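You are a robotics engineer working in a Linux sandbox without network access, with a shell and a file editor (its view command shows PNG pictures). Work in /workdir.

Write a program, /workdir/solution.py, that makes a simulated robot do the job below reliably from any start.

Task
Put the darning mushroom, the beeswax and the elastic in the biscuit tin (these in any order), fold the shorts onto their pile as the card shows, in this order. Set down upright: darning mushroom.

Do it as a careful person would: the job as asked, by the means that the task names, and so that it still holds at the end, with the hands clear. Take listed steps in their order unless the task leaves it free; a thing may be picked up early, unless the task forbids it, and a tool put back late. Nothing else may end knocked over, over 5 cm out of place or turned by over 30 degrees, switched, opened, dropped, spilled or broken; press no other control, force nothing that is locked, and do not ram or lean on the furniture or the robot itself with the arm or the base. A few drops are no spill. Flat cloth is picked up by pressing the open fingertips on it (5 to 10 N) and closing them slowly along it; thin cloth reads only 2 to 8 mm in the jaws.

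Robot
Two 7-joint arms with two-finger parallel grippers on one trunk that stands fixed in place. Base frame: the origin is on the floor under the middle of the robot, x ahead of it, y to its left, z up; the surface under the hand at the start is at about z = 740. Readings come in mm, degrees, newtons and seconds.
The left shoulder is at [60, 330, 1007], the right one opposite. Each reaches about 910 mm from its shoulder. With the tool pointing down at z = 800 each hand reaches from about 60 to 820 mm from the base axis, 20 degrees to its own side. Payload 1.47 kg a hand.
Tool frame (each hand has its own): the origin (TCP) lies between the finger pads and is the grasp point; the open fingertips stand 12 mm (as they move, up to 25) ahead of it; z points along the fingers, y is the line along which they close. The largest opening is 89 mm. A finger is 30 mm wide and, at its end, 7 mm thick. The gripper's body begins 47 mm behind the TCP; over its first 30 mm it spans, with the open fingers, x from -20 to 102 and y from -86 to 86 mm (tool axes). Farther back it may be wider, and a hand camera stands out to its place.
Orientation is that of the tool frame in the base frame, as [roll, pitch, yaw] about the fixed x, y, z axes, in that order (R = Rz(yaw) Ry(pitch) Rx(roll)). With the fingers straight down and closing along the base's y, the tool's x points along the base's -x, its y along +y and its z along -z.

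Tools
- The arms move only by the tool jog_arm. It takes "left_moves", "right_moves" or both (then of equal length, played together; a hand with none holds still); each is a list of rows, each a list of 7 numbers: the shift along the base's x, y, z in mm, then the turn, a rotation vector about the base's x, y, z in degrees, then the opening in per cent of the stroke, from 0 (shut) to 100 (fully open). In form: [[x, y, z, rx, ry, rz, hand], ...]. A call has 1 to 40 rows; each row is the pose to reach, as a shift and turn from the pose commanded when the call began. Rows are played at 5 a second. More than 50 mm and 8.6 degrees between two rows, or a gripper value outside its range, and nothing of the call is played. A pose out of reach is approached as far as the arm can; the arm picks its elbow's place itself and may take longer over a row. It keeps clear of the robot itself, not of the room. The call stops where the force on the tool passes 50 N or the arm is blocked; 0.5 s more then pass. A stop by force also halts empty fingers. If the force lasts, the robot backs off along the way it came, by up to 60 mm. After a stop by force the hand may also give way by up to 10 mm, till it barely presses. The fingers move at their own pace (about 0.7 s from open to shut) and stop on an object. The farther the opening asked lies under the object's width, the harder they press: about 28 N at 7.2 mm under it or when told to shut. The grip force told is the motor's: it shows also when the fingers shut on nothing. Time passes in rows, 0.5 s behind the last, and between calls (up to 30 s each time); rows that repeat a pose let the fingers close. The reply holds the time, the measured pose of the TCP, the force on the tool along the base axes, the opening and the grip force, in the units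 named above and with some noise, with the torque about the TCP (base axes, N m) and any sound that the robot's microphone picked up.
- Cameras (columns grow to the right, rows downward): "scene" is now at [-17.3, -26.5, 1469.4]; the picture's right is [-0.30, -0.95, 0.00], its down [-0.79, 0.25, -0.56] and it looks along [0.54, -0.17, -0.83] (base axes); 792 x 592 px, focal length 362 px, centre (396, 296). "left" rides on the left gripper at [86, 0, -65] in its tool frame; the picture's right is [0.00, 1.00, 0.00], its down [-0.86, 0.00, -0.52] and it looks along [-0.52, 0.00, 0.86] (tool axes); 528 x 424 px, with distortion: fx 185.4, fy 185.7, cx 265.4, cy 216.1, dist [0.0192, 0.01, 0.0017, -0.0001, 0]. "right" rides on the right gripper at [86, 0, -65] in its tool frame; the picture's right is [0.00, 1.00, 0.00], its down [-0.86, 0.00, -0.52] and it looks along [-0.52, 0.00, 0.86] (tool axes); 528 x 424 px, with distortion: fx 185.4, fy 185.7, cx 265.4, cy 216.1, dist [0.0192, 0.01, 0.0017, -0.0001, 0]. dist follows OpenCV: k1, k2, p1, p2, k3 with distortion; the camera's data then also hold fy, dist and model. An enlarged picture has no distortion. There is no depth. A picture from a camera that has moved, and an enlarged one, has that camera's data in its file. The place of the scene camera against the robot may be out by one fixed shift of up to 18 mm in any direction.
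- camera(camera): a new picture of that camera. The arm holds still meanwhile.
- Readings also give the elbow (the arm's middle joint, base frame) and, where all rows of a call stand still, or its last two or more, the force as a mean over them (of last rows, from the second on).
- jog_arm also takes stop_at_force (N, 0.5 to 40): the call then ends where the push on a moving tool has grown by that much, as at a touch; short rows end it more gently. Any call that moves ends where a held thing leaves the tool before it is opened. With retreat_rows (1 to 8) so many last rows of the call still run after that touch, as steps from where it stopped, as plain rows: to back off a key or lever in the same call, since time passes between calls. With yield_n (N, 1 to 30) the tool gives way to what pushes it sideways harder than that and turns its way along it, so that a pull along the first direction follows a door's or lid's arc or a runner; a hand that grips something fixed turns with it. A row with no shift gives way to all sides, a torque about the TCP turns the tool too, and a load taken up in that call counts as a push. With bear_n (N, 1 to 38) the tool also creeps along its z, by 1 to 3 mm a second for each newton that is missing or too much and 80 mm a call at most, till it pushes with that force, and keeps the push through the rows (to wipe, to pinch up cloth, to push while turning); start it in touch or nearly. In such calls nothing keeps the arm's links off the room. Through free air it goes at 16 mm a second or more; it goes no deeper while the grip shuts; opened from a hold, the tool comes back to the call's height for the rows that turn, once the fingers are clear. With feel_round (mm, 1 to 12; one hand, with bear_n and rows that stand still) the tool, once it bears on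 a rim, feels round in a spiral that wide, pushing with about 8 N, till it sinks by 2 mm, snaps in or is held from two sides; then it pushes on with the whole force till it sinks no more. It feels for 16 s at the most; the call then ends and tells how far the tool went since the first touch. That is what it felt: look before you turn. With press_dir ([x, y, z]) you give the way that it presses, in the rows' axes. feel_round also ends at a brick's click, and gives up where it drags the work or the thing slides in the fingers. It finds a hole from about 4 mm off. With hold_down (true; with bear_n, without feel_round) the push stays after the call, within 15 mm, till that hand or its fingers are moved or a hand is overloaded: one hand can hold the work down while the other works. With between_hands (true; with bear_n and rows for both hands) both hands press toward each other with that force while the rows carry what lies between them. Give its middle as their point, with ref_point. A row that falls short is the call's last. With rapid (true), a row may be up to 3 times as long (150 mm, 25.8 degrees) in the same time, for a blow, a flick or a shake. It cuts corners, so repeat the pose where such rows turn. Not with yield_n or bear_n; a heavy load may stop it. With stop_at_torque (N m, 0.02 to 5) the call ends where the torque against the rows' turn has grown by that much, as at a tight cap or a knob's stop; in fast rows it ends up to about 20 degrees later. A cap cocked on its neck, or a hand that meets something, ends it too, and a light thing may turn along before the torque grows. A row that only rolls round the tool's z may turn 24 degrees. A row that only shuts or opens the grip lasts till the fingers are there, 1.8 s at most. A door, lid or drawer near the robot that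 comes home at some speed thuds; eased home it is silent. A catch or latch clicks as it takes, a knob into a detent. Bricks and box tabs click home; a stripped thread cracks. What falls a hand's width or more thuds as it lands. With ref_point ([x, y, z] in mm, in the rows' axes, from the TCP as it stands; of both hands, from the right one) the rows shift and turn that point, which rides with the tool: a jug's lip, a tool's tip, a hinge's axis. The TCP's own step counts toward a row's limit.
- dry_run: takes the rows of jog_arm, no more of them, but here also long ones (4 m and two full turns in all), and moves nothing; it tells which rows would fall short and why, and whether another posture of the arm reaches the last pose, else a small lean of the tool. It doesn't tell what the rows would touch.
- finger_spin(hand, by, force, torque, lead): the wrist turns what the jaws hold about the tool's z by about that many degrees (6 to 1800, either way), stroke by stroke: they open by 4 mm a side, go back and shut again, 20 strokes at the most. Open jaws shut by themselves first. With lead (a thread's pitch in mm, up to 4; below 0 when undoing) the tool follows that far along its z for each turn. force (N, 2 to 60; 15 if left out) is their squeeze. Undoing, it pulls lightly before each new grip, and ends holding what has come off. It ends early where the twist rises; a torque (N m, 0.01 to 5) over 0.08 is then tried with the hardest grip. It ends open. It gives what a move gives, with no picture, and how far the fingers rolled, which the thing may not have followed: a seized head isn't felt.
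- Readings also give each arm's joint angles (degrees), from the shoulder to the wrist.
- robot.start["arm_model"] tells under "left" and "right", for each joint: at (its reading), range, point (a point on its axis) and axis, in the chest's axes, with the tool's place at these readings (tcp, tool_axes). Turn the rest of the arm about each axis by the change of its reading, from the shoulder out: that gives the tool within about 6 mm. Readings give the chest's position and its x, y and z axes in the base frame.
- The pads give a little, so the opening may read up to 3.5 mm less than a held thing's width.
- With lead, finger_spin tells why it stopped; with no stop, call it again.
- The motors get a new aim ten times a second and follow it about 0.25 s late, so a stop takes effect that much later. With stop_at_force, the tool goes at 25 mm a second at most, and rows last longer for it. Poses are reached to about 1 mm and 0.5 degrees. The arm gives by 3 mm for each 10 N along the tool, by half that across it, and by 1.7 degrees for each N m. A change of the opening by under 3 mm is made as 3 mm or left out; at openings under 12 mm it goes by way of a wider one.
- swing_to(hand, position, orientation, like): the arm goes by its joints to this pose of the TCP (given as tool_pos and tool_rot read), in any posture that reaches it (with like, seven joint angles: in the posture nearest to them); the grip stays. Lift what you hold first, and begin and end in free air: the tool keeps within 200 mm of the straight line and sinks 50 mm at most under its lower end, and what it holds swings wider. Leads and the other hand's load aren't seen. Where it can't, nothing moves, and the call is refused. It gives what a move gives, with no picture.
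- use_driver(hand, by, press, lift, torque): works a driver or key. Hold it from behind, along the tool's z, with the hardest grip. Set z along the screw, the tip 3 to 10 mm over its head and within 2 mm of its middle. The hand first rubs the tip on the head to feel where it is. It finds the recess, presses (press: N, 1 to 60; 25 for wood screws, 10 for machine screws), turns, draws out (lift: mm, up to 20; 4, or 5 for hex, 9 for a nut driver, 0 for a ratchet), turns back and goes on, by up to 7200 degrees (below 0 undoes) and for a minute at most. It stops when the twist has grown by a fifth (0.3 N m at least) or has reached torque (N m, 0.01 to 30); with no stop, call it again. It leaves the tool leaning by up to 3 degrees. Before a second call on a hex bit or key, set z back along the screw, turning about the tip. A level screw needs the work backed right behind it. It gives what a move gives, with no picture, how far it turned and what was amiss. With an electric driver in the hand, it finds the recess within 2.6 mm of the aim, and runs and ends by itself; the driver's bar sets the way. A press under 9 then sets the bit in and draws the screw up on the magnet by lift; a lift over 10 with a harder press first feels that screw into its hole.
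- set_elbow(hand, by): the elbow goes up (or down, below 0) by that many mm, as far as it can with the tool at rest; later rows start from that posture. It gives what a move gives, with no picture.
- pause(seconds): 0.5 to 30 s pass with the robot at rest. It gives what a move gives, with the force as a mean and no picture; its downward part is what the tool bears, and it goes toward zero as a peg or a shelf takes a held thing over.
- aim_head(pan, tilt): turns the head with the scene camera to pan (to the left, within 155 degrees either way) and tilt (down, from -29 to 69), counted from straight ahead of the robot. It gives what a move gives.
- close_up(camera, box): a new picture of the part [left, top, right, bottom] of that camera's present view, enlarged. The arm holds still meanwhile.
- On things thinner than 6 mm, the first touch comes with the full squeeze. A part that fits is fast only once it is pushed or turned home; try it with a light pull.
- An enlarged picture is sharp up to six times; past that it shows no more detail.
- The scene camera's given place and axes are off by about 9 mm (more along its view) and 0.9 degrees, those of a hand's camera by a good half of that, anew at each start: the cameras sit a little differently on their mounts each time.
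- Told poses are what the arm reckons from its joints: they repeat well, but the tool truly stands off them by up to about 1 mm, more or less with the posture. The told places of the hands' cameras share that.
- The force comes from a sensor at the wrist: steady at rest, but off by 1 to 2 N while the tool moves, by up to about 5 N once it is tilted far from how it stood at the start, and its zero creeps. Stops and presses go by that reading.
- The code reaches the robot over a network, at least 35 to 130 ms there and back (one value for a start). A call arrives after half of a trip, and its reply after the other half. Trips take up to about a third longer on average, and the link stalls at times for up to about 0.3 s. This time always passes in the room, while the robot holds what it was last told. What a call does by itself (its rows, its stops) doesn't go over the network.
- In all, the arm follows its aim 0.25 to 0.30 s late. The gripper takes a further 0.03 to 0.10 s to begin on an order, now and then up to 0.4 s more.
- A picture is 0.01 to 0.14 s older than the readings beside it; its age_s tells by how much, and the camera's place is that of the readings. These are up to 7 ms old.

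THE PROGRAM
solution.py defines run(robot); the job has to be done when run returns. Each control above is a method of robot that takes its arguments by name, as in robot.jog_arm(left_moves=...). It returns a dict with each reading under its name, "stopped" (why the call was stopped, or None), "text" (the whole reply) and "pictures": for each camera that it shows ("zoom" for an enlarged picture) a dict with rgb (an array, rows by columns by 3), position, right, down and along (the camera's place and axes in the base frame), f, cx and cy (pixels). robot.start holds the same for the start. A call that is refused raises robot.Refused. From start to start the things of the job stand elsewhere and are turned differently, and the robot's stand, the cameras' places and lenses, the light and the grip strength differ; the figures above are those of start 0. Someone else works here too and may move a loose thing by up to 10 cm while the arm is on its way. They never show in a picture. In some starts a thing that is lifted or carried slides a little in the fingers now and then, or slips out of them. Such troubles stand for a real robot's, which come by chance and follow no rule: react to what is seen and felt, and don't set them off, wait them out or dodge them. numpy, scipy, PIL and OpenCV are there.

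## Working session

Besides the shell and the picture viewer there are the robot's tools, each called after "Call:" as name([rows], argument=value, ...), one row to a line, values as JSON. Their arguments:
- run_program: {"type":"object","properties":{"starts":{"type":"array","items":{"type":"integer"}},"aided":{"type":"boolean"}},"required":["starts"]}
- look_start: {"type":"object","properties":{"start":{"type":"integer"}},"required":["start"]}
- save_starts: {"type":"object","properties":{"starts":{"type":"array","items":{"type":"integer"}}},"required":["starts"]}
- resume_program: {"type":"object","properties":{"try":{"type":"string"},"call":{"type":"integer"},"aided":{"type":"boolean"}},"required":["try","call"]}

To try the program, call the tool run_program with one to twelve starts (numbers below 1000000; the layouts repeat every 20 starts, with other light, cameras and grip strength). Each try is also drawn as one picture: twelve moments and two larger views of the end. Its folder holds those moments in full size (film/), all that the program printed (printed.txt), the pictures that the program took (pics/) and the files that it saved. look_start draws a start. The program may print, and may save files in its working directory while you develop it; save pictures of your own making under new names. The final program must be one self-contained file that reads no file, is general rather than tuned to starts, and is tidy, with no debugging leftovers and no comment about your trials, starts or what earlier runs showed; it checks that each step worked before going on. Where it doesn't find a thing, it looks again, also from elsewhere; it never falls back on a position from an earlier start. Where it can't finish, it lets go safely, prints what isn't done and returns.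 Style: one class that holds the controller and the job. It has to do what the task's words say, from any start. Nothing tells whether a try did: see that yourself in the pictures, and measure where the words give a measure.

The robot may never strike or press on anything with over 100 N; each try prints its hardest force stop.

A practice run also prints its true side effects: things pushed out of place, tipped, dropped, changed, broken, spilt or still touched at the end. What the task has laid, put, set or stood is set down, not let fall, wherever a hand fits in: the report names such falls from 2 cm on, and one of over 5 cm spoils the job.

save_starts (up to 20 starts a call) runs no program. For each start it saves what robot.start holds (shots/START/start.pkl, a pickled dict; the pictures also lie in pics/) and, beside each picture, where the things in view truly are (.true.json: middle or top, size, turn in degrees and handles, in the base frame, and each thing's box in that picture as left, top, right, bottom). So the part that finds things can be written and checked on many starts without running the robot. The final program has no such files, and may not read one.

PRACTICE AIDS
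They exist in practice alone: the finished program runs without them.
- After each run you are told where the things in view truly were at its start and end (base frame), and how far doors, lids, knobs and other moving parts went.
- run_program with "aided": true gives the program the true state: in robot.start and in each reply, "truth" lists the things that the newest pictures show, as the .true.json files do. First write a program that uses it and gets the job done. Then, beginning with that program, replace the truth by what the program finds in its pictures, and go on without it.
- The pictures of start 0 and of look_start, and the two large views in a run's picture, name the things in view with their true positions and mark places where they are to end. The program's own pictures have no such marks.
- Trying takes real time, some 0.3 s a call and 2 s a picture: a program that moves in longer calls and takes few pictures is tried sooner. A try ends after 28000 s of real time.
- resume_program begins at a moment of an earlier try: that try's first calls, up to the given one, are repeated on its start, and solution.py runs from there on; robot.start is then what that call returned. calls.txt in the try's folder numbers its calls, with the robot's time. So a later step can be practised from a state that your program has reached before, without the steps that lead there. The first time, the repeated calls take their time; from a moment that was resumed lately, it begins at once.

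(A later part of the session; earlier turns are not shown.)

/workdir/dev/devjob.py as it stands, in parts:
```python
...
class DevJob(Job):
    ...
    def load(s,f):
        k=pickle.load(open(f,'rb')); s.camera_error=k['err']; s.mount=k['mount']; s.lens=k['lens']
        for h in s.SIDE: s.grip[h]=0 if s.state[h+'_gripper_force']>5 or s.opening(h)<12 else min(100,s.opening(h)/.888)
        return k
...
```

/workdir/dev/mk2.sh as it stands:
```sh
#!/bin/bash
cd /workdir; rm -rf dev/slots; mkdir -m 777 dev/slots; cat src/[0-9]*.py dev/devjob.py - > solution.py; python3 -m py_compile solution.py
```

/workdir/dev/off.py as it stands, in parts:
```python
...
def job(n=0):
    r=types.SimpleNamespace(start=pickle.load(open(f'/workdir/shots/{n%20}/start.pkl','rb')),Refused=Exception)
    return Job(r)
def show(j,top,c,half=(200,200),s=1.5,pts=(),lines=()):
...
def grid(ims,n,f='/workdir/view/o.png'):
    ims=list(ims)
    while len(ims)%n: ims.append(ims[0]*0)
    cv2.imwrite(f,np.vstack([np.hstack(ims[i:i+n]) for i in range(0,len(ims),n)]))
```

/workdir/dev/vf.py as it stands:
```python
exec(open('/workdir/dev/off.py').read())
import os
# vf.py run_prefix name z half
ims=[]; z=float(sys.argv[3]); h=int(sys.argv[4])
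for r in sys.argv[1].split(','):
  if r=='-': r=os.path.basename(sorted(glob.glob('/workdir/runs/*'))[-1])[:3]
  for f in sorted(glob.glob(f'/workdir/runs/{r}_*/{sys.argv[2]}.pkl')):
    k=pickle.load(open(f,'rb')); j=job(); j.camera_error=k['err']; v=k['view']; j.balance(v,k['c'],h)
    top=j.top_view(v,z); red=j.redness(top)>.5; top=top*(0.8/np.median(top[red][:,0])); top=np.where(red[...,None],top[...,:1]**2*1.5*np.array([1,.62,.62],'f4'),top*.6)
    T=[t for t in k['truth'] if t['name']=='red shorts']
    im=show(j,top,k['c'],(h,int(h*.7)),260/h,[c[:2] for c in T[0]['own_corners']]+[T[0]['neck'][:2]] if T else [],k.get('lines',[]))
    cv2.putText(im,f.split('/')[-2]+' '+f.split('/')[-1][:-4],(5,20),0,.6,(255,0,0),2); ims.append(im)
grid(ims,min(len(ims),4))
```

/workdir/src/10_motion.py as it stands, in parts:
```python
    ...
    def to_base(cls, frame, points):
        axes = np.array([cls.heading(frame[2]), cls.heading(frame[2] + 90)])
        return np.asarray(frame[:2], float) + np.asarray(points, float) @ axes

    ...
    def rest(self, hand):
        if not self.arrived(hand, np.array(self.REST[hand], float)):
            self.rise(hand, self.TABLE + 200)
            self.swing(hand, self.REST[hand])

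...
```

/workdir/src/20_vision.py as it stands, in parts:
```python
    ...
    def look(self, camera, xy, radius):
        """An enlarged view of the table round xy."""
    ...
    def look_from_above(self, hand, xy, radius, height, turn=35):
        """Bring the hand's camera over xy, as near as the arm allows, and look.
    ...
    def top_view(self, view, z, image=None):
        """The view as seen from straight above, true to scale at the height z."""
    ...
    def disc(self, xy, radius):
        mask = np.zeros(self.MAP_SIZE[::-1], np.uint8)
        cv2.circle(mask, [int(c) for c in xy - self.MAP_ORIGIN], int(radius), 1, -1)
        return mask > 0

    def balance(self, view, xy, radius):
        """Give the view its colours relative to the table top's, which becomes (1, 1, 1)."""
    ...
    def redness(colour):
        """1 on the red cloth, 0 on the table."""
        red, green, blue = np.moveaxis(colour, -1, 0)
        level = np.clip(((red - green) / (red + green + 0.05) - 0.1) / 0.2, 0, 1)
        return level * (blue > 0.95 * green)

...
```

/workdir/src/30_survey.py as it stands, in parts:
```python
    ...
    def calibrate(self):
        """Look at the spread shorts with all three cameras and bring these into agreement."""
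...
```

Call:
run_program(starts=[17,37,57,77], aided=true)

```text
start 17: the program ran to its end; ended at 66 s after 32 calls; force stops 0; side effects: none; picture: runs/016_start17/film.png
truly, at the start (base frame, mm): darning mushroom middle [492.0, 324.0, 768.0], turned 0.0 degrees; biscuit tin top [545.0, 155.0, 744.0], turned -90.0 degrees; beeswax middle [368.0, 285.0, 750.0], turned 178.0 degrees; elastic middle [356.0, 171.0, 753.0], turned 140.0 degrees; red shorts middle [509.0, -230.0, 743.0], its own corners (two of the hem, then the upper outer ends) [[328.0, 10.0, 748.0], [328.0, -470.0, 748.0], [692.0, -378.0, 748.0], [691.0, -86.0, 752.0]], the middle of its top edge [692.0, -230.0, 742.0], 100% lying open; biscuit tin middle [545.0, 155.0, 757.0], turned -90.0 degrees; card middle [800.0, -105.0, 873.0], turned -89.0 degrees
truly, at the end (base frame, mm): darning mushroom middle [492.0, 324.0, 768.0], turned 0.0 degrees; biscuit tin top [545.0, 155.0, 744.0], turned -90.0 degrees; beeswax middle [368.0, 285.0, 750.0], turned 178.0 degrees; elastic middle [356.0, 171.0, 753.0], turned 140.0 degrees; red shorts middle [485.0, -161.0, 746.0], its own corners (two of the hem, then the upper outer ends) [[299.0, -286.0, 751.0], [293.0, -264.0, 742.0], [660.0, -200.0, 743.0], [662.0, -217.0, 755.0]], the middle of its top edge [671.0, -76.0, 761.0], 55% lying open; card middle [800.0, -105.0, 873.0], turned -89.0 degrees; biscuit tin middle [545.0, 155.0, 757.0], turned -90.0 degrees
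VARIANT {'short': {'left': 6, 'right': 6}, 'wipe': 1}
22 pinched t=45.0 op=7.2,6.8 c=[513, -216, 743] top=759 [[331,6,746],[336,-459,747],[698,-360,746],[689,-82,750],[695,-211,742]]
24 apex fit [310.5 -26.4  -4.2] 1.00 t=48.8 op=2.4,6.4 c=[485, -80, 795] top=980 [[314,30,967],[292,-264,746],[658,-197,748],[662,-54,872],[670,-52,745]]
25 down t=54.7 op=2.4,6.8 c=[484, -158, 747] top=773 [[293,-253,755],[292,-264,742],[659,-200,743],[658,-186,766],[670,-76,761]]
32 fold1 t=65.6 op=30.0,29.6 c=[485, -161, 746] top=769 [[299,-286,751],[293,-264,742],[660,-200,743],[662,-217,755],[671,-76,761]]

start 37: the program ran to its end; ended at 76 s after 32 calls; force stops 0; side effects: none; picture: runs/016_start37/film.png
truly, at the start (base frame, mm): darning mushroom middle [492.0, 324.0, 768.0], turned 0.0 degrees; biscuit tin top [545.0, 155.0, 744.0], turned -90.0 degrees; beeswax middle [368.0, 285.0, 750.0], turned 178.0 degrees; elastic middle [356.0, 171.0, 753.0], turned 140.0 degrees; red shorts middle [509.0, -230.0, 743.0], its own corners (two of the hem, then the upper outer ends) [[328.0, 10.0, 748.0], [328.0, -470.0, 748.0], [692.0, -378.0, 748.0], [691.0, -86.0, 752.0]], the middle of its top edge [692.0, -230.0, 742.0], 100% lying open; biscuit tin middle [545.0, 155.0, 757.0], turned -90.0 degrees; card middle [800.0, -105.0, 873.0], turned -89.0 degrees
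truly, at the end (base frame, mm): darning mushroom middle [492.0, 324.0, 768.0], turned 0.0 degrees; biscuit tin top [545.0, 155.0, 744.0], turned -90.0 degrees; beeswax middle [368.0, 285.0, 750.0], turned 178.0 degrees; elastic middle [356.0, 171.0, 753.0], turned 140.0 degrees; red shorts middle [479.0, -151.0, 746.0], its own corners (two of the hem, then the upper outer ends) [[287.0, -271.0, 752.0], [283.0, -253.0, 742.0], [655.0, -201.0, 743.0], [651.0, -210.0, 751.0]], the middle of its top edge [669.0, -69.0, 759.0], 54% lying open; card middle [800.0, -105.0, 873.0], turned -89.0 degrees; biscuit tin middle [545.0, 155.0, 757.0], turned -90.0 degrees
VARIANT {}
22 pinched t=47.8 op=7.6,7.9 c=[513, -216, 743] top=758 [[332,9,745],[334,-459,747],[696,-362,746],[689,-81,751],[695,-215,742]]
24 apex fit [309.6 -15.4  -5.6] 1.00 t=51.7 op=2.4,3.1 c=[481, -75, 793] top=979 [[313,33,966],[283,-253,746],[652,-194,748],[658,-58,872],[666,-49,742]]
25 down t=58.6 op=2.4,3.1 c=[479, -147, 747] top=780 [[287,-228,754],[283,-253,743],[655,-201,743],[650,-184,763],[670,-63,755]]
32 fold1 t=75.8 op=30.4,30.0 c=[479, -151, 746] top=767 [[287,-271,752],[283,-253,742],[655,-201,743],[651,-210,751],[669,-69,759]]

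start 57: the program ran to its end; ended at 61 s after 32 calls; force stops 0; side effects: none; picture: runs/016_start57/film.png
truly, at the start (base frame, mm): darning mushroom middle [492.0, 324.0, 768.0], turned 0.0 degrees; biscuit tin top [545.0, 155.0, 744.0], turned -90.0 degrees; beeswax middle [368.0, 285.0, 750.0], turned 178.0 degrees; elastic middle [356.0, 171.0, 753.0], turned 140.0 degrees; red shorts middle [509.0, -230.0, 743.0], its own corners (two of the hem, then the upper outer ends) [[328.0, 10.0, 748.0], [328.0, -470.0, 748.0], [692.0, -378.0, 748.0], [691.0, -86.0, 752.0]], the middle of its top edge [692.0, -230.0, 742.0], 100% lying open; biscuit tin middle [545.0, 155.0, 757.0], turned -90.0 degrees; card middle [800.0, -105.0, 873.0], turned -89.0 degrees
truly, at the end (base frame, mm): darning mushroom middle [492.0, 324.0, 768.0], turned 0.0 degrees; biscuit tin top [545.0, 155.0, 744.0], turned -90.0 degrees; beeswax middle [368.0, 285.0, 750.0], turned 178.0 degrees; elastic middle [356.0, 171.0, 753.0], turned 140.0 degrees; red shorts middle [474.0, -149.0, 746.0], its own corners (two of the hem, then the upper outer ends) [[281.0, -269.0, 753.0], [278.0, -250.0, 742.0], [650.0, -201.0, 743.0], [647.0, -212.0, 753.0]], the middle of its top edge [665.0, -70.0, 759.0], 54% lying open; card middle [800.0, -105.0, 873.0], turned -89.0 degrees; biscuit tin middle [545.0, 155.0, 757.0], turned -90.0 degrees
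VARIANT {'hinge': {'left': 0, 'right': 0}}
22 pinched t=40.1 op=3.1,7.5 c=[513, -216, 743] top=761 [[332,6,748],[336,-460,747],[697,-360,747],[689,-80,750],[695,-214,742]]
24 apex fit [305.8 -10.6  -6.6] 1.00 t=43.9 op=2.3,7.3 c=[478, -73, 794] top=980 [[314,37,968],[278,-250,746],[647,-197,747],[660,-56,873],[664,-50,742]]
25 down t=49.8 op=2.3,7.5 c=[474, -145, 747] top=778 [[281,-227,754],[278,-250,742],[650,-201,743],[648,-184,764],[667,-64,755]]
32 fold1 t=61.0 op=30.4,29.6 c=[474, -149, 746] top=766 [[281,-269,753],[278,-250,742],[650,-201,743],[647,-212,753],[665,-70,759]]

start 77: the program ran to its end; ended at 69 s after 32 calls; force stops 0; side effects: none; picture: runs/016_start77/film.png
truly, at the start (base frame, mm): darning mushroom middle [492.0, 324.0, 768.0], turned 0.0 degrees; biscuit tin top [545.0, 155.0, 744.0], turned -90.0 degrees; beeswax middle [368.0, 285.0, 750.0], turned 178.0 degrees; elastic middle [356.0, 171.0, 753.0], turned 140.0 degrees; red shorts middle [509.0, -230.0, 743.0], its own corners (two of the hem, then the upper outer ends) [[328.0, 10.0, 748.0], [328.0, -470.0, 748.0], [692.0, -378.0, 748.0], [691.0, -86.0, 752.0]], the middle of its top edge [692.0, -230.0, 742.0], 100% lying open; biscuit tin middle [545.0, 155.0, 757.0], turned -90.0 degrees; card middle [800.0, -105.0, 873.0], turned -89.0 degrees
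truly, at the end (base frame, mm): darning mushroom middle [492.0, 324.0, 768.0], turned 0.0 degrees; biscuit tin top [545.0, 155.0, 744.0], turned -90.0 degrees; beeswax middle [368.0, 285.0, 750.0], turned 178.0 degrees; elastic middle [356.0, 171.0, 753.0], turned 140.0 degrees; red shorts middle [487.0, -156.0, 746.0], its own corners (two of the hem, then the upper outer ends) [[296.0, -276.0, 750.0], [292.0, -254.0, 742.0], [664.0, -202.0, 743.0], [657.0, -216.0, 755.0]], the middle of its top edge [677.0, -79.0, 760.0], 55% lying open; card middle [800.0, -105.0, 873.0], turned -89.0 degrees; biscuit tin middle [545.0, 155.0, 757.0], turned -90.0 degrees
VARIANT {'low': {'left': 50, 'right': 17}}
22 pinched t=43.0 op=6.4,6.7 c=[513, -215, 743] top=761 [[333,9,749],[336,-459,746],[698,-360,746],[689,-88,751],[696,-212,742]]
24 apex fit [311.4 -17.7  -4.7] 1.00 t=46.9 op=2.5,4.5 c=[484, -77, 797] top=982 [[317,34,967],[292,-259,746],[658,-191,749],[659,-58,876],[670,-48,748]]
25 down t=52.5 op=2.5,4.5 c=[487, -151, 747] top=774 [[293,-240,753],[291,-254,742],[663,-202,742],[656,-183,765],[677,-76,761]]
32 fold1 t=68.5 op=30.5,30.5 c=[487, -156, 746] top=768 [[296,-276,750],[292,-254,742],[664,-202,743],[657,-216,755],[677,-79,760]]
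```

```bash
cd /workdir && sed -i 's/grid(ims,min(len(ims),3 if len(ims)<7 else 4))/grid(ims,min(len(ims),4))/; s/(h,int(h\*.85)),290\/h/(h,int(h*.7)),260\/h/' dev/vf.py; python3 dev/vf.py - f1 748 230
```

```text
(no output)
```

View /workdir/view/o.png

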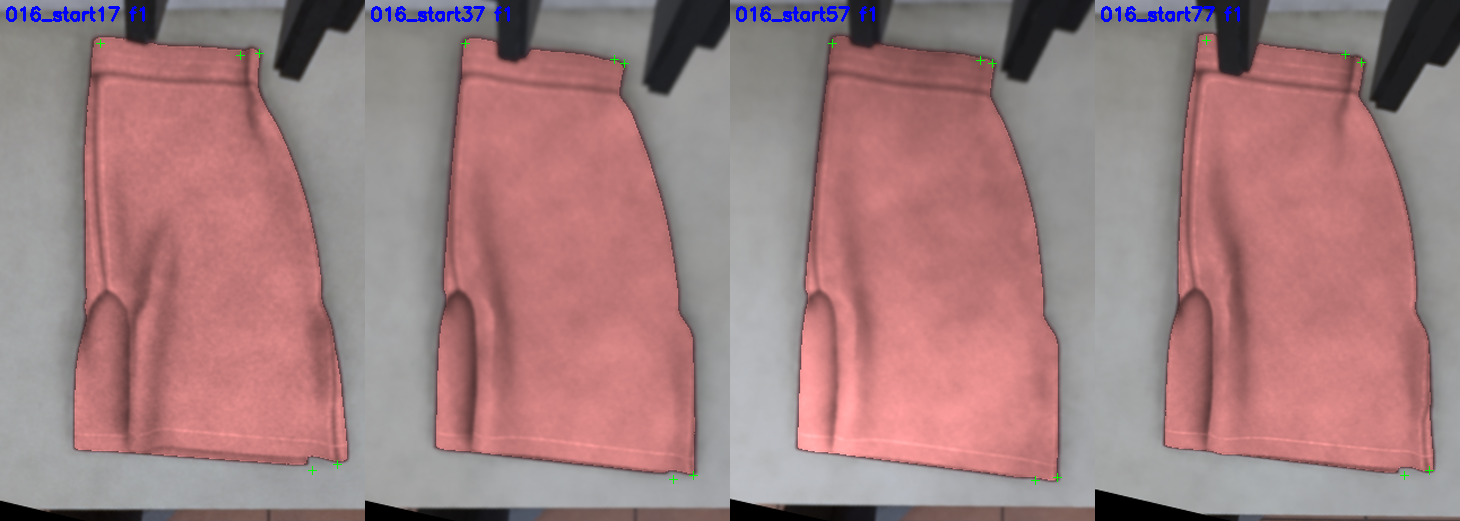

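```bash
cd /workdir && cat dev/off.py; cat dev/t_cal.py | head -30; cat src/x_survey.py | head -50
```

```text
import sys,pickle,glob,numpy as np,cv2,types
src=''.join(open(f).read() for f in sorted(glob.glob('/workdir/src/[0-9]*.py')))
exec(compile(src,'sol','exec'))
def job(n=0):
    r=types.SimpleNamespace(start=pickle.load(open(f'/workdir/shots/{n%20}/start.pkl','rb')),Refused=Exception)
    return Job(r)
def show(j,top,c,half=(200,200),s=1.5,pts=(),lines=()):
    x0,y0=(np.array(c)-half-j.MAP_ORIGIN).astype(int)
    im=cv2.getRectSubPix(top.astype('f4'),(2*half[0]+1,2*half[1]+1),tuple(float(v) for v in np.round(np.array(c)-j.MAP_ORIGIN)))
    im=np.clip(im*200,0,255).astype('u1')
    if im.ndim==2: im=cv2.cvtColor(im,cv2.COLOR_GRAY2RGB)
    im=cv2.resize(im.transpose(1,0,2)[::-1,::-1,::-1].copy(),None,fx=s,fy=s,interpolation=cv2.INTER_CUBIC)
    def px(p): p=np.array(p,float); return (int((np.round(c[1])+half[1]-p[1]+.5)*s),int((np.round(c[0])+half[0]-p[0]+.5)*s))
    for p in pts: cv2.drawMarker(im,px(p),(0,255,0),cv2.MARKER_CROSS,9,1)
    for l in lines: cv2.polylines(im,[np.array([px(p) for p in l])],True,(255,255,0),1)
    return im
def grid(ims,n,f='/workdir/view/o.png'):
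    ims=list(ims)
    while len(ims)%n: ims.append(ims[0]*0)
    cv2.imwrite(f,np.vstack([np.hstack(ims[i:i+n]) for i in range(0,len(ims),n)]))
exec(open('/workdir/dev/off.py').read())
import time
np.set_printoptions(precision=1,suppress=True,linewidth=150)
ims=[]
for f in sorted(glob.glob('runs/011_*/views.pkl')):
    n=int(f.split('start')[1].split('/')[0]); j=job(n); V,t1,t0=pickle.load(open(f,'rb'))
    T=[t for t in t0 if t['name']=='red shorts'][0]; c=np.array(T['centre'][:2])
    for v in V: j.balance(v,c,330)
    t=time.time()
    b=j.blobs(j.redness(j.top_view(V[1],744))>.5,60000)[0]; m=j.leg_marks(b)
    S,r=j.fit_cameras([V[1],V[2],V[3],V[5],V[6]],m)
    print(n,len(S),'rms',np.std(r[18+21:]).round(2),round(time.time()-t,1),{k:v for k,v in j.camera_error.items()})
    for k in (1,2,5):
        b=j.blobs(j.redness(j.top_view(V[k],744))>.5,60000)[0]; fr,sh=j.garment_frame(b)
        print('   ',V[k]['camera'],fr-[T['own_corners'][0][0],c[1],0],sh.max(0),sh.min(0))
    if n==22: continue
    P=[t for t in t1 if t['name'].startswith('folded')][0]; j.balance(V[7],np.array(P['centre'][:2]),200)
    F=[*P['centre'][:2],P['yaw']+90]
    top=j.top_view(V[7],768); top=np.clip(top*1.6,0,2)
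    ims.append(show(j,top,P['centre'][:2],(150,150),1.7,[P['centre'][:2]],[j.to_base(F,[[a*109.5,b*121] for a,b in((1,1),(1,-1),(-1,-1),(-1,1))])]))
grid(ims,3)
    def survey(self):
        import pickle
        V=[]
        for hand in self.SIDE: self.rest(hand); self.dbg('rest',hand)
        v=self.look('scene',np.array([580.,-200.]),650); V.append(v)
        b=self.blobs(self.redness(self.top_view(v,745))>.5,60000)[0]; c=self.centroid(b); print(c)
        V.append(self.look('scene',c,330))
        hem=c-[110,0]
        for hand,s in self.SIDE.items():
            az=self.azimuth(hand,hem)
            V.append(self.look_from_above(hand,hem,290,360,az+s*40)); self.dbg('a',hand)
            V.append(self.look_from_above(hand,hem,290,270,az+s*150)); self.dbg('b',hand)
            if hand=='right':
                V.append(self.look_from_above(hand,c+[40,-400],190,300,None,0.1)); self.dbg('p',hand)
            else:
                V.append(self.look_from_above(hand,c+[-50,400],260,330,None,0.1)); self.dbg('p',hand)
            self.rest(hand)
        for v in V: v.pop('colour')
        pickle.dump((V,self.state.get('truth'),self.robot.start.get('truth')),open('views.pkl','wb'))
    def dbg(self,tag,hand):
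        print(tag,hand,self.state['clock'],np.round(self.pose(hand)),[int(j) for j in self.state[hand+'_joint angles']],self.state['stopped'],file=self.log,flush=True)

def run(robot):
    j=Job(robot); j.log=open('log.txt','w'); j.survey()
```

```bash
cd /workdir && cat > dev/r_sv.py <<'E'
def main(j):
    m=j.calibrate(); V={}; T={}
    def k(n,v): V[n]=v; T[n]=j.robot.truth; v.pop('colour')
    k('scene',j.look('scene',m+[-30,400],330))
    k('wide',j.look('scene',np.array([550.,0]),700))
    k('pile1',j.look_from_above('right',m+[0,-400],260,380))
    P=[t for t in j.robot.truth if t['name'].startswith('folded')]
    k('pile2',j.look_from_above('right',np.array(P[0]['centre'][:2]),180,330,90))
    j.rest('right')
    for t in j.robot.start['truth']:
        if t['name'].split()[-1] in('tin','mushroom','beeswax','elastic') and t['name'].split()[-1] not in V:
            k(t['name'].split()[-1],j.look_from_above('left',np.array(t.get('centre',t.get('top'))[:2]),150,260))
    pickle.dump((V,T,j.camera_error,m,j.robot.start['truth']),open('sv.pkl','wb'))
E
dev/mk2.sh < dev/r_sv.py
```

```text
(no output)
```

Call:
run_program(starts=[21,43,64,85,106,128,149,171,192,214,237,258], aided=true)

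```text
start 21: the program ran to its end; ended at 39 s after 29 calls; force stops 0; side effects: none; picture: runs/017_start21/film.png
truly, at the start (base frame, mm): darning mushroom middle [408.0, 166.0, 768.0], turned 1.0 degrees; biscuit tin top [529.0, 319.0, 744.0], turned 142.0 degrees; beeswax middle [580.0, 140.0, 750.0], turned 11.0 degrees; elastic middle [369.0, 298.0, 753.0], turned -14.0 degrees; red shorts middle [559.0, -130.0, 743.0], its own corners (two of the hem, then the upper outer ends) [[378.0, 110.0, 748.0], [378.0, -370.0, 748.0], [742.0, -278.0, 748.0], [741.0, 15.0, 752.0]], the middle of its top edge [742.0, -130.0, 742.0], 100% lying open; biscuit tin middle [529.0, 319.0, 757.0], turned 142.0 degrees
truly, at the end (base frame, mm): darning mushroom middle [408.0, 166.0, 768.0], turned 1.0 degrees; biscuit tin top [529.0, 319.0, 744.0], turned 142.0 degrees; beeswax middle [580.0, 140.0, 750.0], turned 11.0 degrees; elastic middle [369.0, 298.0, 753.0], turned -14.0 degrees; red shorts middle [559.0, -130.0, 743.0], its own corners (two of the hem, then the upper outer ends) [[378.0, 110.0, 748.0], [378.0, -370.0, 748.0], [742.0, -278.0, 748.0], [741.0, 15.0, 752.0]], the middle of its top edge [742.0, -130.0, 742.0], 100% lying open; biscuit tin middle [529.0, 319.0, 757.0], turned 142.0 degrees; folded red shorts middle [602.0, -535.0, 763.0], turned -85.0 degrees; folded red shorts middle [589.0, -548.0, 747.0], turned -88.0 degrees

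start 43: the program ran to its end; ended at 40 s after 29 calls; force stops 0; side effects: none; picture: runs/017_start43/film.png
truly, at the start (base frame, mm): darning mushroom middle [308.0, 150.0, 768.0], turned 117.0 degrees; biscuit tin top [476.0, 252.0, 744.0], turned -118.0 degrees; beeswax middle [521.0, 90.0, 750.0], turned -172.0 degrees; elastic middle [309.0, 258.0, 753.0], turned 146.0 degrees; red shorts middle [509.0, -180.0, 743.0], its own corners (two of the hem, then the upper outer ends) [[328.0, 60.0, 748.0], [328.0, -420.0, 748.0], [692.0, -328.0, 748.0], [691.0, -36.0, 752.0]], the middle of its top edge [692.0, -180.0, 742.0], 100% lying open; biscuit tin middle [476.0, 252.0, 757.0], turned -118.0 degrees
truly, at the end (base frame, mm): darning mushroom middle [308.0, 150.0, 768.0], turned 117.0 degrees; biscuit tin top [476.0, 252.0, 744.0], turned -118.0 degrees; beeswax middle [521.0, 90.0, 750.0], turned -172.0 degrees; elastic middle [309.0, 258.0, 753.0], turned 146.0 degrees; red shorts middle [509.0, -180.0, 743.0], its own corners (two of the hem, then the upper outer ends) [[328.0, 60.0, 748.0], [328.0, -420.0, 748.0], [692.0, -328.0, 748.0], [691.0, -36.0, 752.0]], the middle of its top edge [692.0, -180.0, 742.0], 100% lying open; biscuit tin middle [476.0, 252.0, 757.0], turned -118.0 degrees; folded red shorts middle [521.0, -597.0, 763.0], turned -98.0 degrees; folded red shorts middle [507.0, -598.0, 747.0], turned -100.0 degrees

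start 64: the program ran to its end; ended at 37 s after 29 calls; force stops 0; side effects: none; picture: runs/017_start64/film.png
truly, at the start (base frame, mm): darning mushroom middle [608.0, 285.0, 768.0], turned 149.0 degrees; biscuit tin top [695.0, 155.0, 744.0], turned -90.0 degrees; beeswax middle [559.0, 102.0, 750.0], turned -147.0 degrees; elastic middle [446.0, 79.0, 753.0], turned -108.0 degrees; red shorts middle [659.0, -230.0, 743.0], its own corners (two of the hem, then the upper outer ends) [[478.0, 10.0, 748.0], [478.0, -470.0, 748.0], [842.0, -378.0, 748.0], [841.0, -86.0, 752.0]], the middle of its top edge [842.0, -230.0, 742.0], 100% lying open; biscuit tin middle [695.0, 155.0, 757.0], turned -90.0 degrees
truly, at the end (base frame, mm): darning mushroom middle [608.0, 285.0, 768.0], turned 149.0 degrees; biscuit tin top [695.0, 155.0, 744.0], turned -90.0 degrees; beeswax middle [559.0, 102.0, 750.0], turned -147.0 degrees; elastic middle [446.0, 79.0, 753.0], turned -108.0 degrees; red shorts middle [659.0, -230.0, 743.0], its own corners (two of the hem, then the upper outer ends) [[478.0, 10.0, 748.0], [478.0, -470.0, 748.0], [842.0, -378.0, 748.0], [841.0, -86.0, 752.0]], the middle of its top edge [842.0, -230.0, 742.0], 100% lying open; biscuit tin middle [695.0, 155.0, 757.0], turned -90.0 degrees; folded red shorts middle [577.0, -605.0, 763.0], turned -89.0 degrees; folded red shorts middle [563.0, -618.0, 747.0], turned -91.0 degrees

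start 85: the program ran to its end; ended at 41 s after 29 calls; force stops 0; side effects: none; picture: runs/017_start85/film.png
truly, at the start (base frame, mm): darning mushroom middle [507.0, 342.0, 768.0], turned -57.0 degrees; biscuit tin top [695.0, 205.0, 744.0], turned -90.0 degrees; beeswax middle [524.0, 81.0, 750.0], turned 165.0 degrees; elastic middle [502.0, 194.0, 753.0], turned 90.0 degrees; red shorts middle [659.0, -180.0, 743.0], its own corners (two of the hem, then the upper outer ends) [[478.0, 60.0, 747.0], [478.0, -420.0, 748.0], [842.0, -328.0, 748.0], [841.0, -36.0, 751.0]], the middle of its top edge [842.0, -180.0, 742.0], 100% lying open; biscuit tin middle [695.0, 205.0, 757.0], turned -90.0 degrees
truly, at the end (base frame, mm): darning mushroom middle [507.0, 342.0, 768.0], turned -57.0 degrees; biscuit tin top [695.0, 205.0, 744.0], turned -90.0 degrees; beeswax middle [524.0, 81.0, 750.0], turned 165.0 degrees; elastic middle [502.0, 194.0, 753.0], turned 90.0 degrees; red shorts middle [659.0, -180.0, 743.0], its own corners (two of the hem, then the upper outer ends) [[478.0, 60.0, 747.0], [478.0, -420.0, 748.0], [842.0, -328.0, 748.0], [841.0, -36.0, 751.0]], the middle of its top edge [842.0, -180.0, 742.0], 100% lying open; biscuit tin middle [695.0, 205.0, 757.0], turned -90.0 degrees; folded red shorts middle [684.0, -580.0, 763.0], turned -97.0 degrees

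start 106: the program ran to its end; ended at 42 s after 29 calls; force stops 0; side effects: none; picture: runs/017_start106/film.png
truly, at the start (base frame, mm): darning mushroom middle [517.0, 391.0, 768.0], turned -48.0 degrees; biscuit tin top [645.0, 255.0, 744.0], turned -90.0 degrees; beeswax middle [467.0, 311.0, 750.0], turned 94.0 degrees; elastic middle [464.0, 183.0, 753.0], turned -50.0 degrees; red shorts middle [609.0, -130.0, 743.0], its own corners (two of the hem, then the upper outer ends) [[428.0, 110.0, 748.0], [428.0, -370.0, 748.0], [792.0, -278.0, 748.0], [791.0, 15.0, 752.0]], the middle of its top edge [792.0, -130.0, 742.0], 100% lying open; biscuit tin middle [645.0, 255.0, 757.0], turned -90.0 degrees
truly, at the end (base frame, mm): darning mushroom middle [517.0, 391.0, 768.0], turned -48.0 degrees; biscuit tin top [645.0, 255.0, 744.0], turned -90.0 degrees; beeswax middle [467.0, 311.0, 750.0], turned 94.0 degrees; elastic middle [464.0, 183.0, 753.0], turned -50.0 degrees; red shorts middle [609.0, -130.0, 743.0], its own corners (two of the hem, then the upper outer ends) [[428.0, 110.0, 748.0], [428.0, -370.0, 748.0], [792.0, -278.0, 748.0], [791.0, 15.0, 752.0]], the middle of its top edge [792.0, -130.0, 742.0], 100% lying open; biscuit tin middle [645.0, 255.0, 757.0], turned -90.0 degrees; folded red shorts middle [662.0, -549.0, 763.0], turned -114.0 degrees; folded red shorts middle [655.0, -536.0, 747.0], turned -117.0 degrees

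start 128: the program ran to its end; ended at 41 s after 29 calls; force stops 0; side effects: none; picture: runs/017_start128/film.png
truly, at the start (base frame, mm): darning mushroom middle [416.0, 80.0, 768.0], turned -116.0 degrees; biscuit tin top [595.0, 105.0, 744.0], turned -90.0 degrees; beeswax middle [556.0, 234.0, 750.0], turned 142.0 degrees; elastic middle [344.0, -22.0, 753.0], turned 81.0 degrees; red shorts middle [559.0, -280.0, 743.0], its own corners (two of the hem, then the upper outer ends) [[378.0, -40.0, 748.0], [378.0, -520.0, 748.0], [742.0, -428.0, 748.0], [741.0, -136.0, 752.0]], the middle of its top edge [742.0, -280.0, 742.0], 100% lying open; biscuit tin middle [595.0, 105.0, 757.0], turned -90.0 degrees
truly, at the end (base frame, mm): darning mushroom middle [416.0, 80.0, 768.0], turned -116.0 degrees; biscuit tin top [595.0, 105.0, 744.0], turned -90.0 degrees; beeswax middle [556.0, 234.0, 750.0], turned 142.0 degrees; elastic middle [344.0, -22.0, 753.0], turned 81.0 degrees; red shorts middle [559.0, -280.0, 743.0], its own corners (two of the hem, then the upper outer ends) [[378.0, -40.0, 748.0], [378.0, -520.0, 748.0], [742.0, -428.0, 748.0], [741.0, -136.0, 752.0]], the middle of its top edge [742.0, -280.0, 742.0], 100% lying open; folded red shorts middle [473.0, -659.0, 763.0], turned -85.0 degrees; biscuit tin middle [595.0, 105.0, 757.0], turned -90.0 degrees; folded red shorts middle [460.0, -672.0, 747.0], turned -88.0 degrees

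start 149: the program ran to its end; ended at 38 s after 29 calls; force stops 0; side effects: none; picture: runs/017_start149/film.png
truly, at the start (base frame, mm): darning mushroom middle [548.0, 212.0, 768.0], turned 148.0 degrees; biscuit tin top [695.0, 155.0, 744.0], turned -90.0 degrees; beeswax middle [496.0, 59.0, 750.0], turned -169.0 degrees; elastic middle [500.0, 123.0, 753.0], turned -38.0 degrees; red shorts middle [659.0, -230.0, 743.0], its own corners (two of the hem, then the upper outer ends) [[478.0, 10.0, 748.0], [478.0, -470.0, 748.0], [842.0, -378.0, 748.0], [841.0, -85.0, 752.0]], the middle of its top edge [842.0, -230.0, 742.0], 100% lying open; biscuit tin middle [695.0, 155.0, 757.0], turned -90.0 degrees
truly, at the end (base frame, mm): darning mushroom middle [548.0, 212.0, 768.0], turned 148.0 degrees; biscuit tin top [695.0, 155.0, 744.0], turned -90.0 degrees; beeswax middle [496.0, 59.0, 750.0], turned -169.0 degrees; elastic middle [500.0, 123.0, 753.0], turned -38.0 degrees; red shorts middle [659.0, -230.0, 743.0], its own corners (two of the hem, then the upper outer ends) [[478.0, 10.0, 748.0], [478.0, -470.0, 748.0], [842.0, -378.0, 748.0], [841.0, -85.0, 752.0]], the middle of its top edge [842.0, -230.0, 742.0], 100% lying open; biscuit tin middle [695.0, 155.0, 757.0], turned -90.0 degrees; folded red shorts middle [684.0, -640.0, 763.0], turned -86.0 degrees

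start 171: the program ran to its end; ended at 41 s after 29 calls; force stops 0; side effects: none; picture: runs/017_start171/film.png
truly, at the start (base frame, mm): darning mushroom middle [469.0, 200.0, 768.0], turned -100.0 degrees; biscuit tin top [645.0, 205.0, 744.0], turned -90.0 degrees; beeswax middle [440.0, 110.0, 750.0], turned -64.0 degrees; elastic middle [427.0, 289.0, 753.0], turned 96.0 degrees; red shorts middle [609.0, -180.0, 743.0], its own corners (two of the hem, then the upper outer ends) [[428.0, 60.0, 748.0], [428.0, -420.0, 748.0], [792.0, -328.0, 748.0], [791.0, -36.0, 752.0]], the middle of its top edge [792.0, -180.0, 742.0], 100% lying open; biscuit tin middle [645.0, 205.0, 757.0], turned -90.0 degrees
truly, at the end (base frame, mm): darning mushroom middle [469.0, 200.0, 768.0], turned -100.0 degrees; biscuit tin top [645.0, 205.0, 744.0], turned -90.0 degrees; beeswax middle [440.0, 110.0, 750.0], turned -64.0 degrees; elastic middle [427.0, 289.0, 753.0], turned 96.0 degrees; red shorts middle [609.0, -180.0, 743.0], its own corners (two of the hem, then the upper outer ends) [[428.0, 60.0, 748.0], [428.0, -420.0, 748.0], [792.0, -328.0, 748.0], [791.0, -36.0, 752.0]], the middle of its top edge [792.0, -180.0, 742.0], 100% lying open; biscuit tin middle [645.0, 205.0, 757.0], turned -90.0 degrees; folded red shorts middle [649.0, -589.0, 763.0], turned -79.0 degrees; folded red shorts middle [639.0, -598.0, 747.0], turned -82.0 degrees

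start 192: the program ran to its end; ended at 40 s after 29 calls; force stops 0; side effects: none; picture: runs/017_start192/film.png
truly, at the start (base frame, mm): darning mushroom middle [375.0, 107.0, 768.0], turned -42.0 degrees; biscuit tin top [545.0, 105.0, 744.0], turned -90.0 degrees; beeswax middle [301.0, -12.0, 750.0], turned -109.0 degrees; elastic middle [418.0, 204.0, 753.0], turned -129.0 degrees; red shorts middle [509.0, -280.0, 743.0], its own corners (two of the hem, then the upper outer ends) [[328.0, -40.0, 748.0], [328.0, -520.0, 748.0], [692.0, -428.0, 748.0], [691.0, -136.0, 752.0]], the middle of its top edge [692.0, -280.0, 742.0], 100% lying open; biscuit tin middle [545.0, 105.0, 757.0], turned -90.0 degrees; card middle [838.0, -157.0, 873.0], turned -97.0 degrees
truly, at the end (base frame, mm): darning mushroom middle [375.0, 107.0, 768.0], turned -42.0 degrees; biscuit tin top [545.0, 105.0, 744.0], turned -90.0 degrees; beeswax middle [301.0, -12.0, 750.0], turned -109.0 degrees; elastic middle [418.0, 204.0, 753.0], turned -129.0 degrees; red shorts middle [509.0, -280.0, 743.0], its own corners (two of the hem, then the upper outer ends) [[328.0, -40.0, 748.0], [328.0, -520.0, 748.0], [692.0, -428.0, 748.0], [691.0, -136.0, 752.0]], the middle of its top edge [692.0, -280.0, 742.0], 100% lying open; biscuit tin middle [545.0, 105.0, 757.0], turned -90.0 degrees; folded red shorts middle [508.0, -667.0, 763.0], turned -92.0 degrees; folded red shorts middle [492.0, -675.0, 747.0], turned -94.0 degrees

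start 214: the program ran to its end; ended at 41 s after 29 calls; force stops 0; side effects: none; picture: runs/017_start214/film.png
truly, at the start (base frame, mm): darning mushroom middle [576.0, 313.0, 768.0], turned -131.0 degrees; biscuit tin top [645.0, 155.0, 744.0], turned -90.0 degrees; beeswax middle [502.0, 151.0, 750.0], turned -29.0 degrees; elastic middle [437.0, 67.0, 753.0], turned 105.0 degrees; red shorts middle [609.0, -230.0, 743.0], its own corners (two of the hem, then the upper outer ends) [[428.0, 10.0, 748.0], [428.0, -470.0, 748.0], [792.0, -378.0, 748.0], [791.0, -86.0, 752.0]], the middle of its top edge [792.0, -230.0, 742.0], 100% lying open
truly, at the end (base frame, mm): darning mushroom middle [576.0, 313.0, 768.0], turned -131.0 degrees; biscuit tin top [645.0, 155.0, 744.0], turned -90.0 degrees; beeswax middle [502.0, 151.0, 750.0], turned -29.0 degrees; elastic middle [437.0, 67.0, 753.0], turned 105.0 degrees; red shorts middle [609.0, -230.0, 743.0], its own corners (two of the hem, then the upper outer ends) [[428.0, 10.0, 748.0], [428.0, -470.0, 748.0], [792.0, -378.0, 748.0], [791.0, -86.0, 752.0]], the middle of its top edge [792.0, -230.0, 742.0], 100% lying open; biscuit tin middle [645.0, 155.0, 757.0], turned -90.0 degrees; folded red shorts middle [548.0, -638.0, 763.0], turned -92.0 degrees; folded red shorts middle [532.0, -646.0, 747.0], turned -95.0 degrees

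start 237: the program ran to its end; ended at 42 s after 29 calls; force stops 0; side effects: none; picture: runs/017_start237/film.png
truly, at the start (base frame, mm): darning mushroom middle [491.0, 324.0, 768.0], turned 0.0 degrees; biscuit tin top [545.0, 155.0, 744.0], turned -90.0 degrees; beeswax middle [368.0, 285.0, 750.0], turned 178.0 degrees; elastic middle [356.0, 171.0, 753.0], turned 140.0 degrees; red shorts middle [509.0, -230.0, 743.0], its own corners (two of the hem, then the upper outer ends) [[328.0, 10.0, 748.0], [328.0, -470.0, 748.0], [692.0, -378.0, 748.0], [691.0, -85.0, 752.0]], the middle of its top edge [692.0, -230.0, 742.0], 100% lying open; biscuit tin middle [545.0, 155.0, 757.0], turned -90.0 degrees; card middle [800.0, -105.0, 873.0], turned -89.0 degrees
truly, at the end (base frame, mm): darning mushroom middle [491.0, 324.0, 768.0], turned 0.0 degrees; biscuit tin top [545.0, 155.0, 744.0], turned -90.0 degrees; beeswax middle [368.0, 285.0, 750.0], turned 178.0 degrees; elastic middle [356.0, 171.0, 753.0], turned 140.0 degrees; red shorts middle [509.0, -230.0, 743.0], its own corners (two of the hem, then the upper outer ends) [[328.0, 10.0, 748.0], [328.0, -470.0, 748.0], [692.0, -378.0, 748.0], [691.0, -85.0, 752.0]], the middle of its top edge [692.0, -230.0, 742.0], 100% lying open; biscuit tin middle [545.0, 155.0, 757.0], turned -90.0 degrees; folded red shorts middle [491.0, -645.0, 763.0], turned -61.0 degrees; folded red shorts middle [471.0, -646.0, 747.0], turned -63.0 degrees

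start 258: the program ran to its end; ended at 41 s after 29 calls; force stops 0; side effects: none; picture: runs/017_start258/film.png
truly, at the start (base frame, mm): darning mushroom middle [530.0, 160.0, 768.0], turned 20.0 degrees; biscuit tin top [695.0, 105.0, 744.0], turned -90.0 degrees; beeswax middle [531.0, 12.0, 750.0], turned 127.0 degrees; elastic middle [450.0, 3.0, 753.0], turned -93.0 degrees; red shorts middle [659.0, -280.0, 743.0], its own corners (two of the hem, then the upper outer ends) [[478.0, -40.0, 748.0], [478.0, -520.0, 748.0], [842.0, -428.0, 748.0], [841.0, -136.0, 752.0]], the middle of its top edge [842.0, -280.0, 742.0], 100% lying open; biscuit tin middle [695.0, 105.0, 757.0], turned -90.0 degrees
truly, at the end (base frame, mm): darning mushroom middle [530.0, 160.0, 768.0], turned 20.0 degrees; biscuit tin top [695.0, 105.0, 744.0], turned -90.0 degrees; beeswax middle [531.0, 12.0, 750.0], turned 127.0 degrees; elastic middle [450.0, 3.0, 753.0], turned -93.0 degrees; red shorts middle [659.0, -280.0, 743.0], its own corners (two of the hem, then the upper outer ends) [[478.0, -40.0, 748.0], [478.0, -520.0, 748.0], [842.0, -428.0, 748.0], [841.0, -136.0, 752.0]], the middle of its top edge [842.0, -280.0, 742.0], 100% lying open; biscuit tin middle [695.0, 105.0, 757.0], turned -90.0 degrees; folded red shorts middle [581.0, -676.0, 763.0], turned -80.0 degrees; folded red shorts middle [570.0, -686.0, 747.0], turned -82.0 degrees
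```

```bash
cd /workdir && cat >> dev/off.py <<'E'
np.set_printoptions(precision=1,suppress=True,linewidth=150)
def surveys(pat='017'):
    for f in sorted(glob.glob(f'/workdir/runs/{pat}_*/sv.pkl')):
        n=int(f.split('start')[1].split('/')[0]); j=job(n); V,T,err,m,T0=pickle.load(open(f,'rb')); j.camera_error=err
        yield n,j,V,T,m,T0
E
cat > /tmp/a.py <<'E'
exec(open('/workdir/dev/off.py').read())
ims=[]
for n,j,V,T,m,T0 in surveys():
    P=[t for t in T['pile2'] if t['name'].startswith('folded')]; c=np.array(P[0]['centre'][:2]); v=V['pile2']
    j.balance(v,c,180); top=j.top_view(v,768); red=j.redness(top)>.5
    top=top*(0.85/np.median(top[red&j.disc(c,100)][:,0])); top=np.where(red[...,None],top[...,:1]**2*1.3*np.array([1,.62,.62],'f4'),top*.4)
    F=[*c,P[0]['yaw']+90]
    im=show(j,top,c,(150,150),1.22,[p['centre'][:2] for p in P],[j.to_base(F,[[a*109.5,b*121] for a,b in((1,1),(1,-1),(-1,-1),(-1,1))])]); cv2.putText(im,str(n),(5,20),0,.6,(255,0,0),2); ims.append(im)
grid(ims,4)
print(P)
E
python3 /tmp/a.py
```

```text
[{'name': 'folded red shorts', 'centre': [684.0, -580.0, 763.0], 'size': [242.0, 219.0, 15.0], 'yaw': -97.0, 'tilt': 0, 'foot_top_z': [755.0, 771.0]}, {'name': 'folded red shorts', 'centre': [669.0, -583.0, 747.0], 'size': [242.0, 219.0, 15.0], 'yaw': -99.0, 'tilt': 0, 'foot_top_z': [737.0, 757.0]}]
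```

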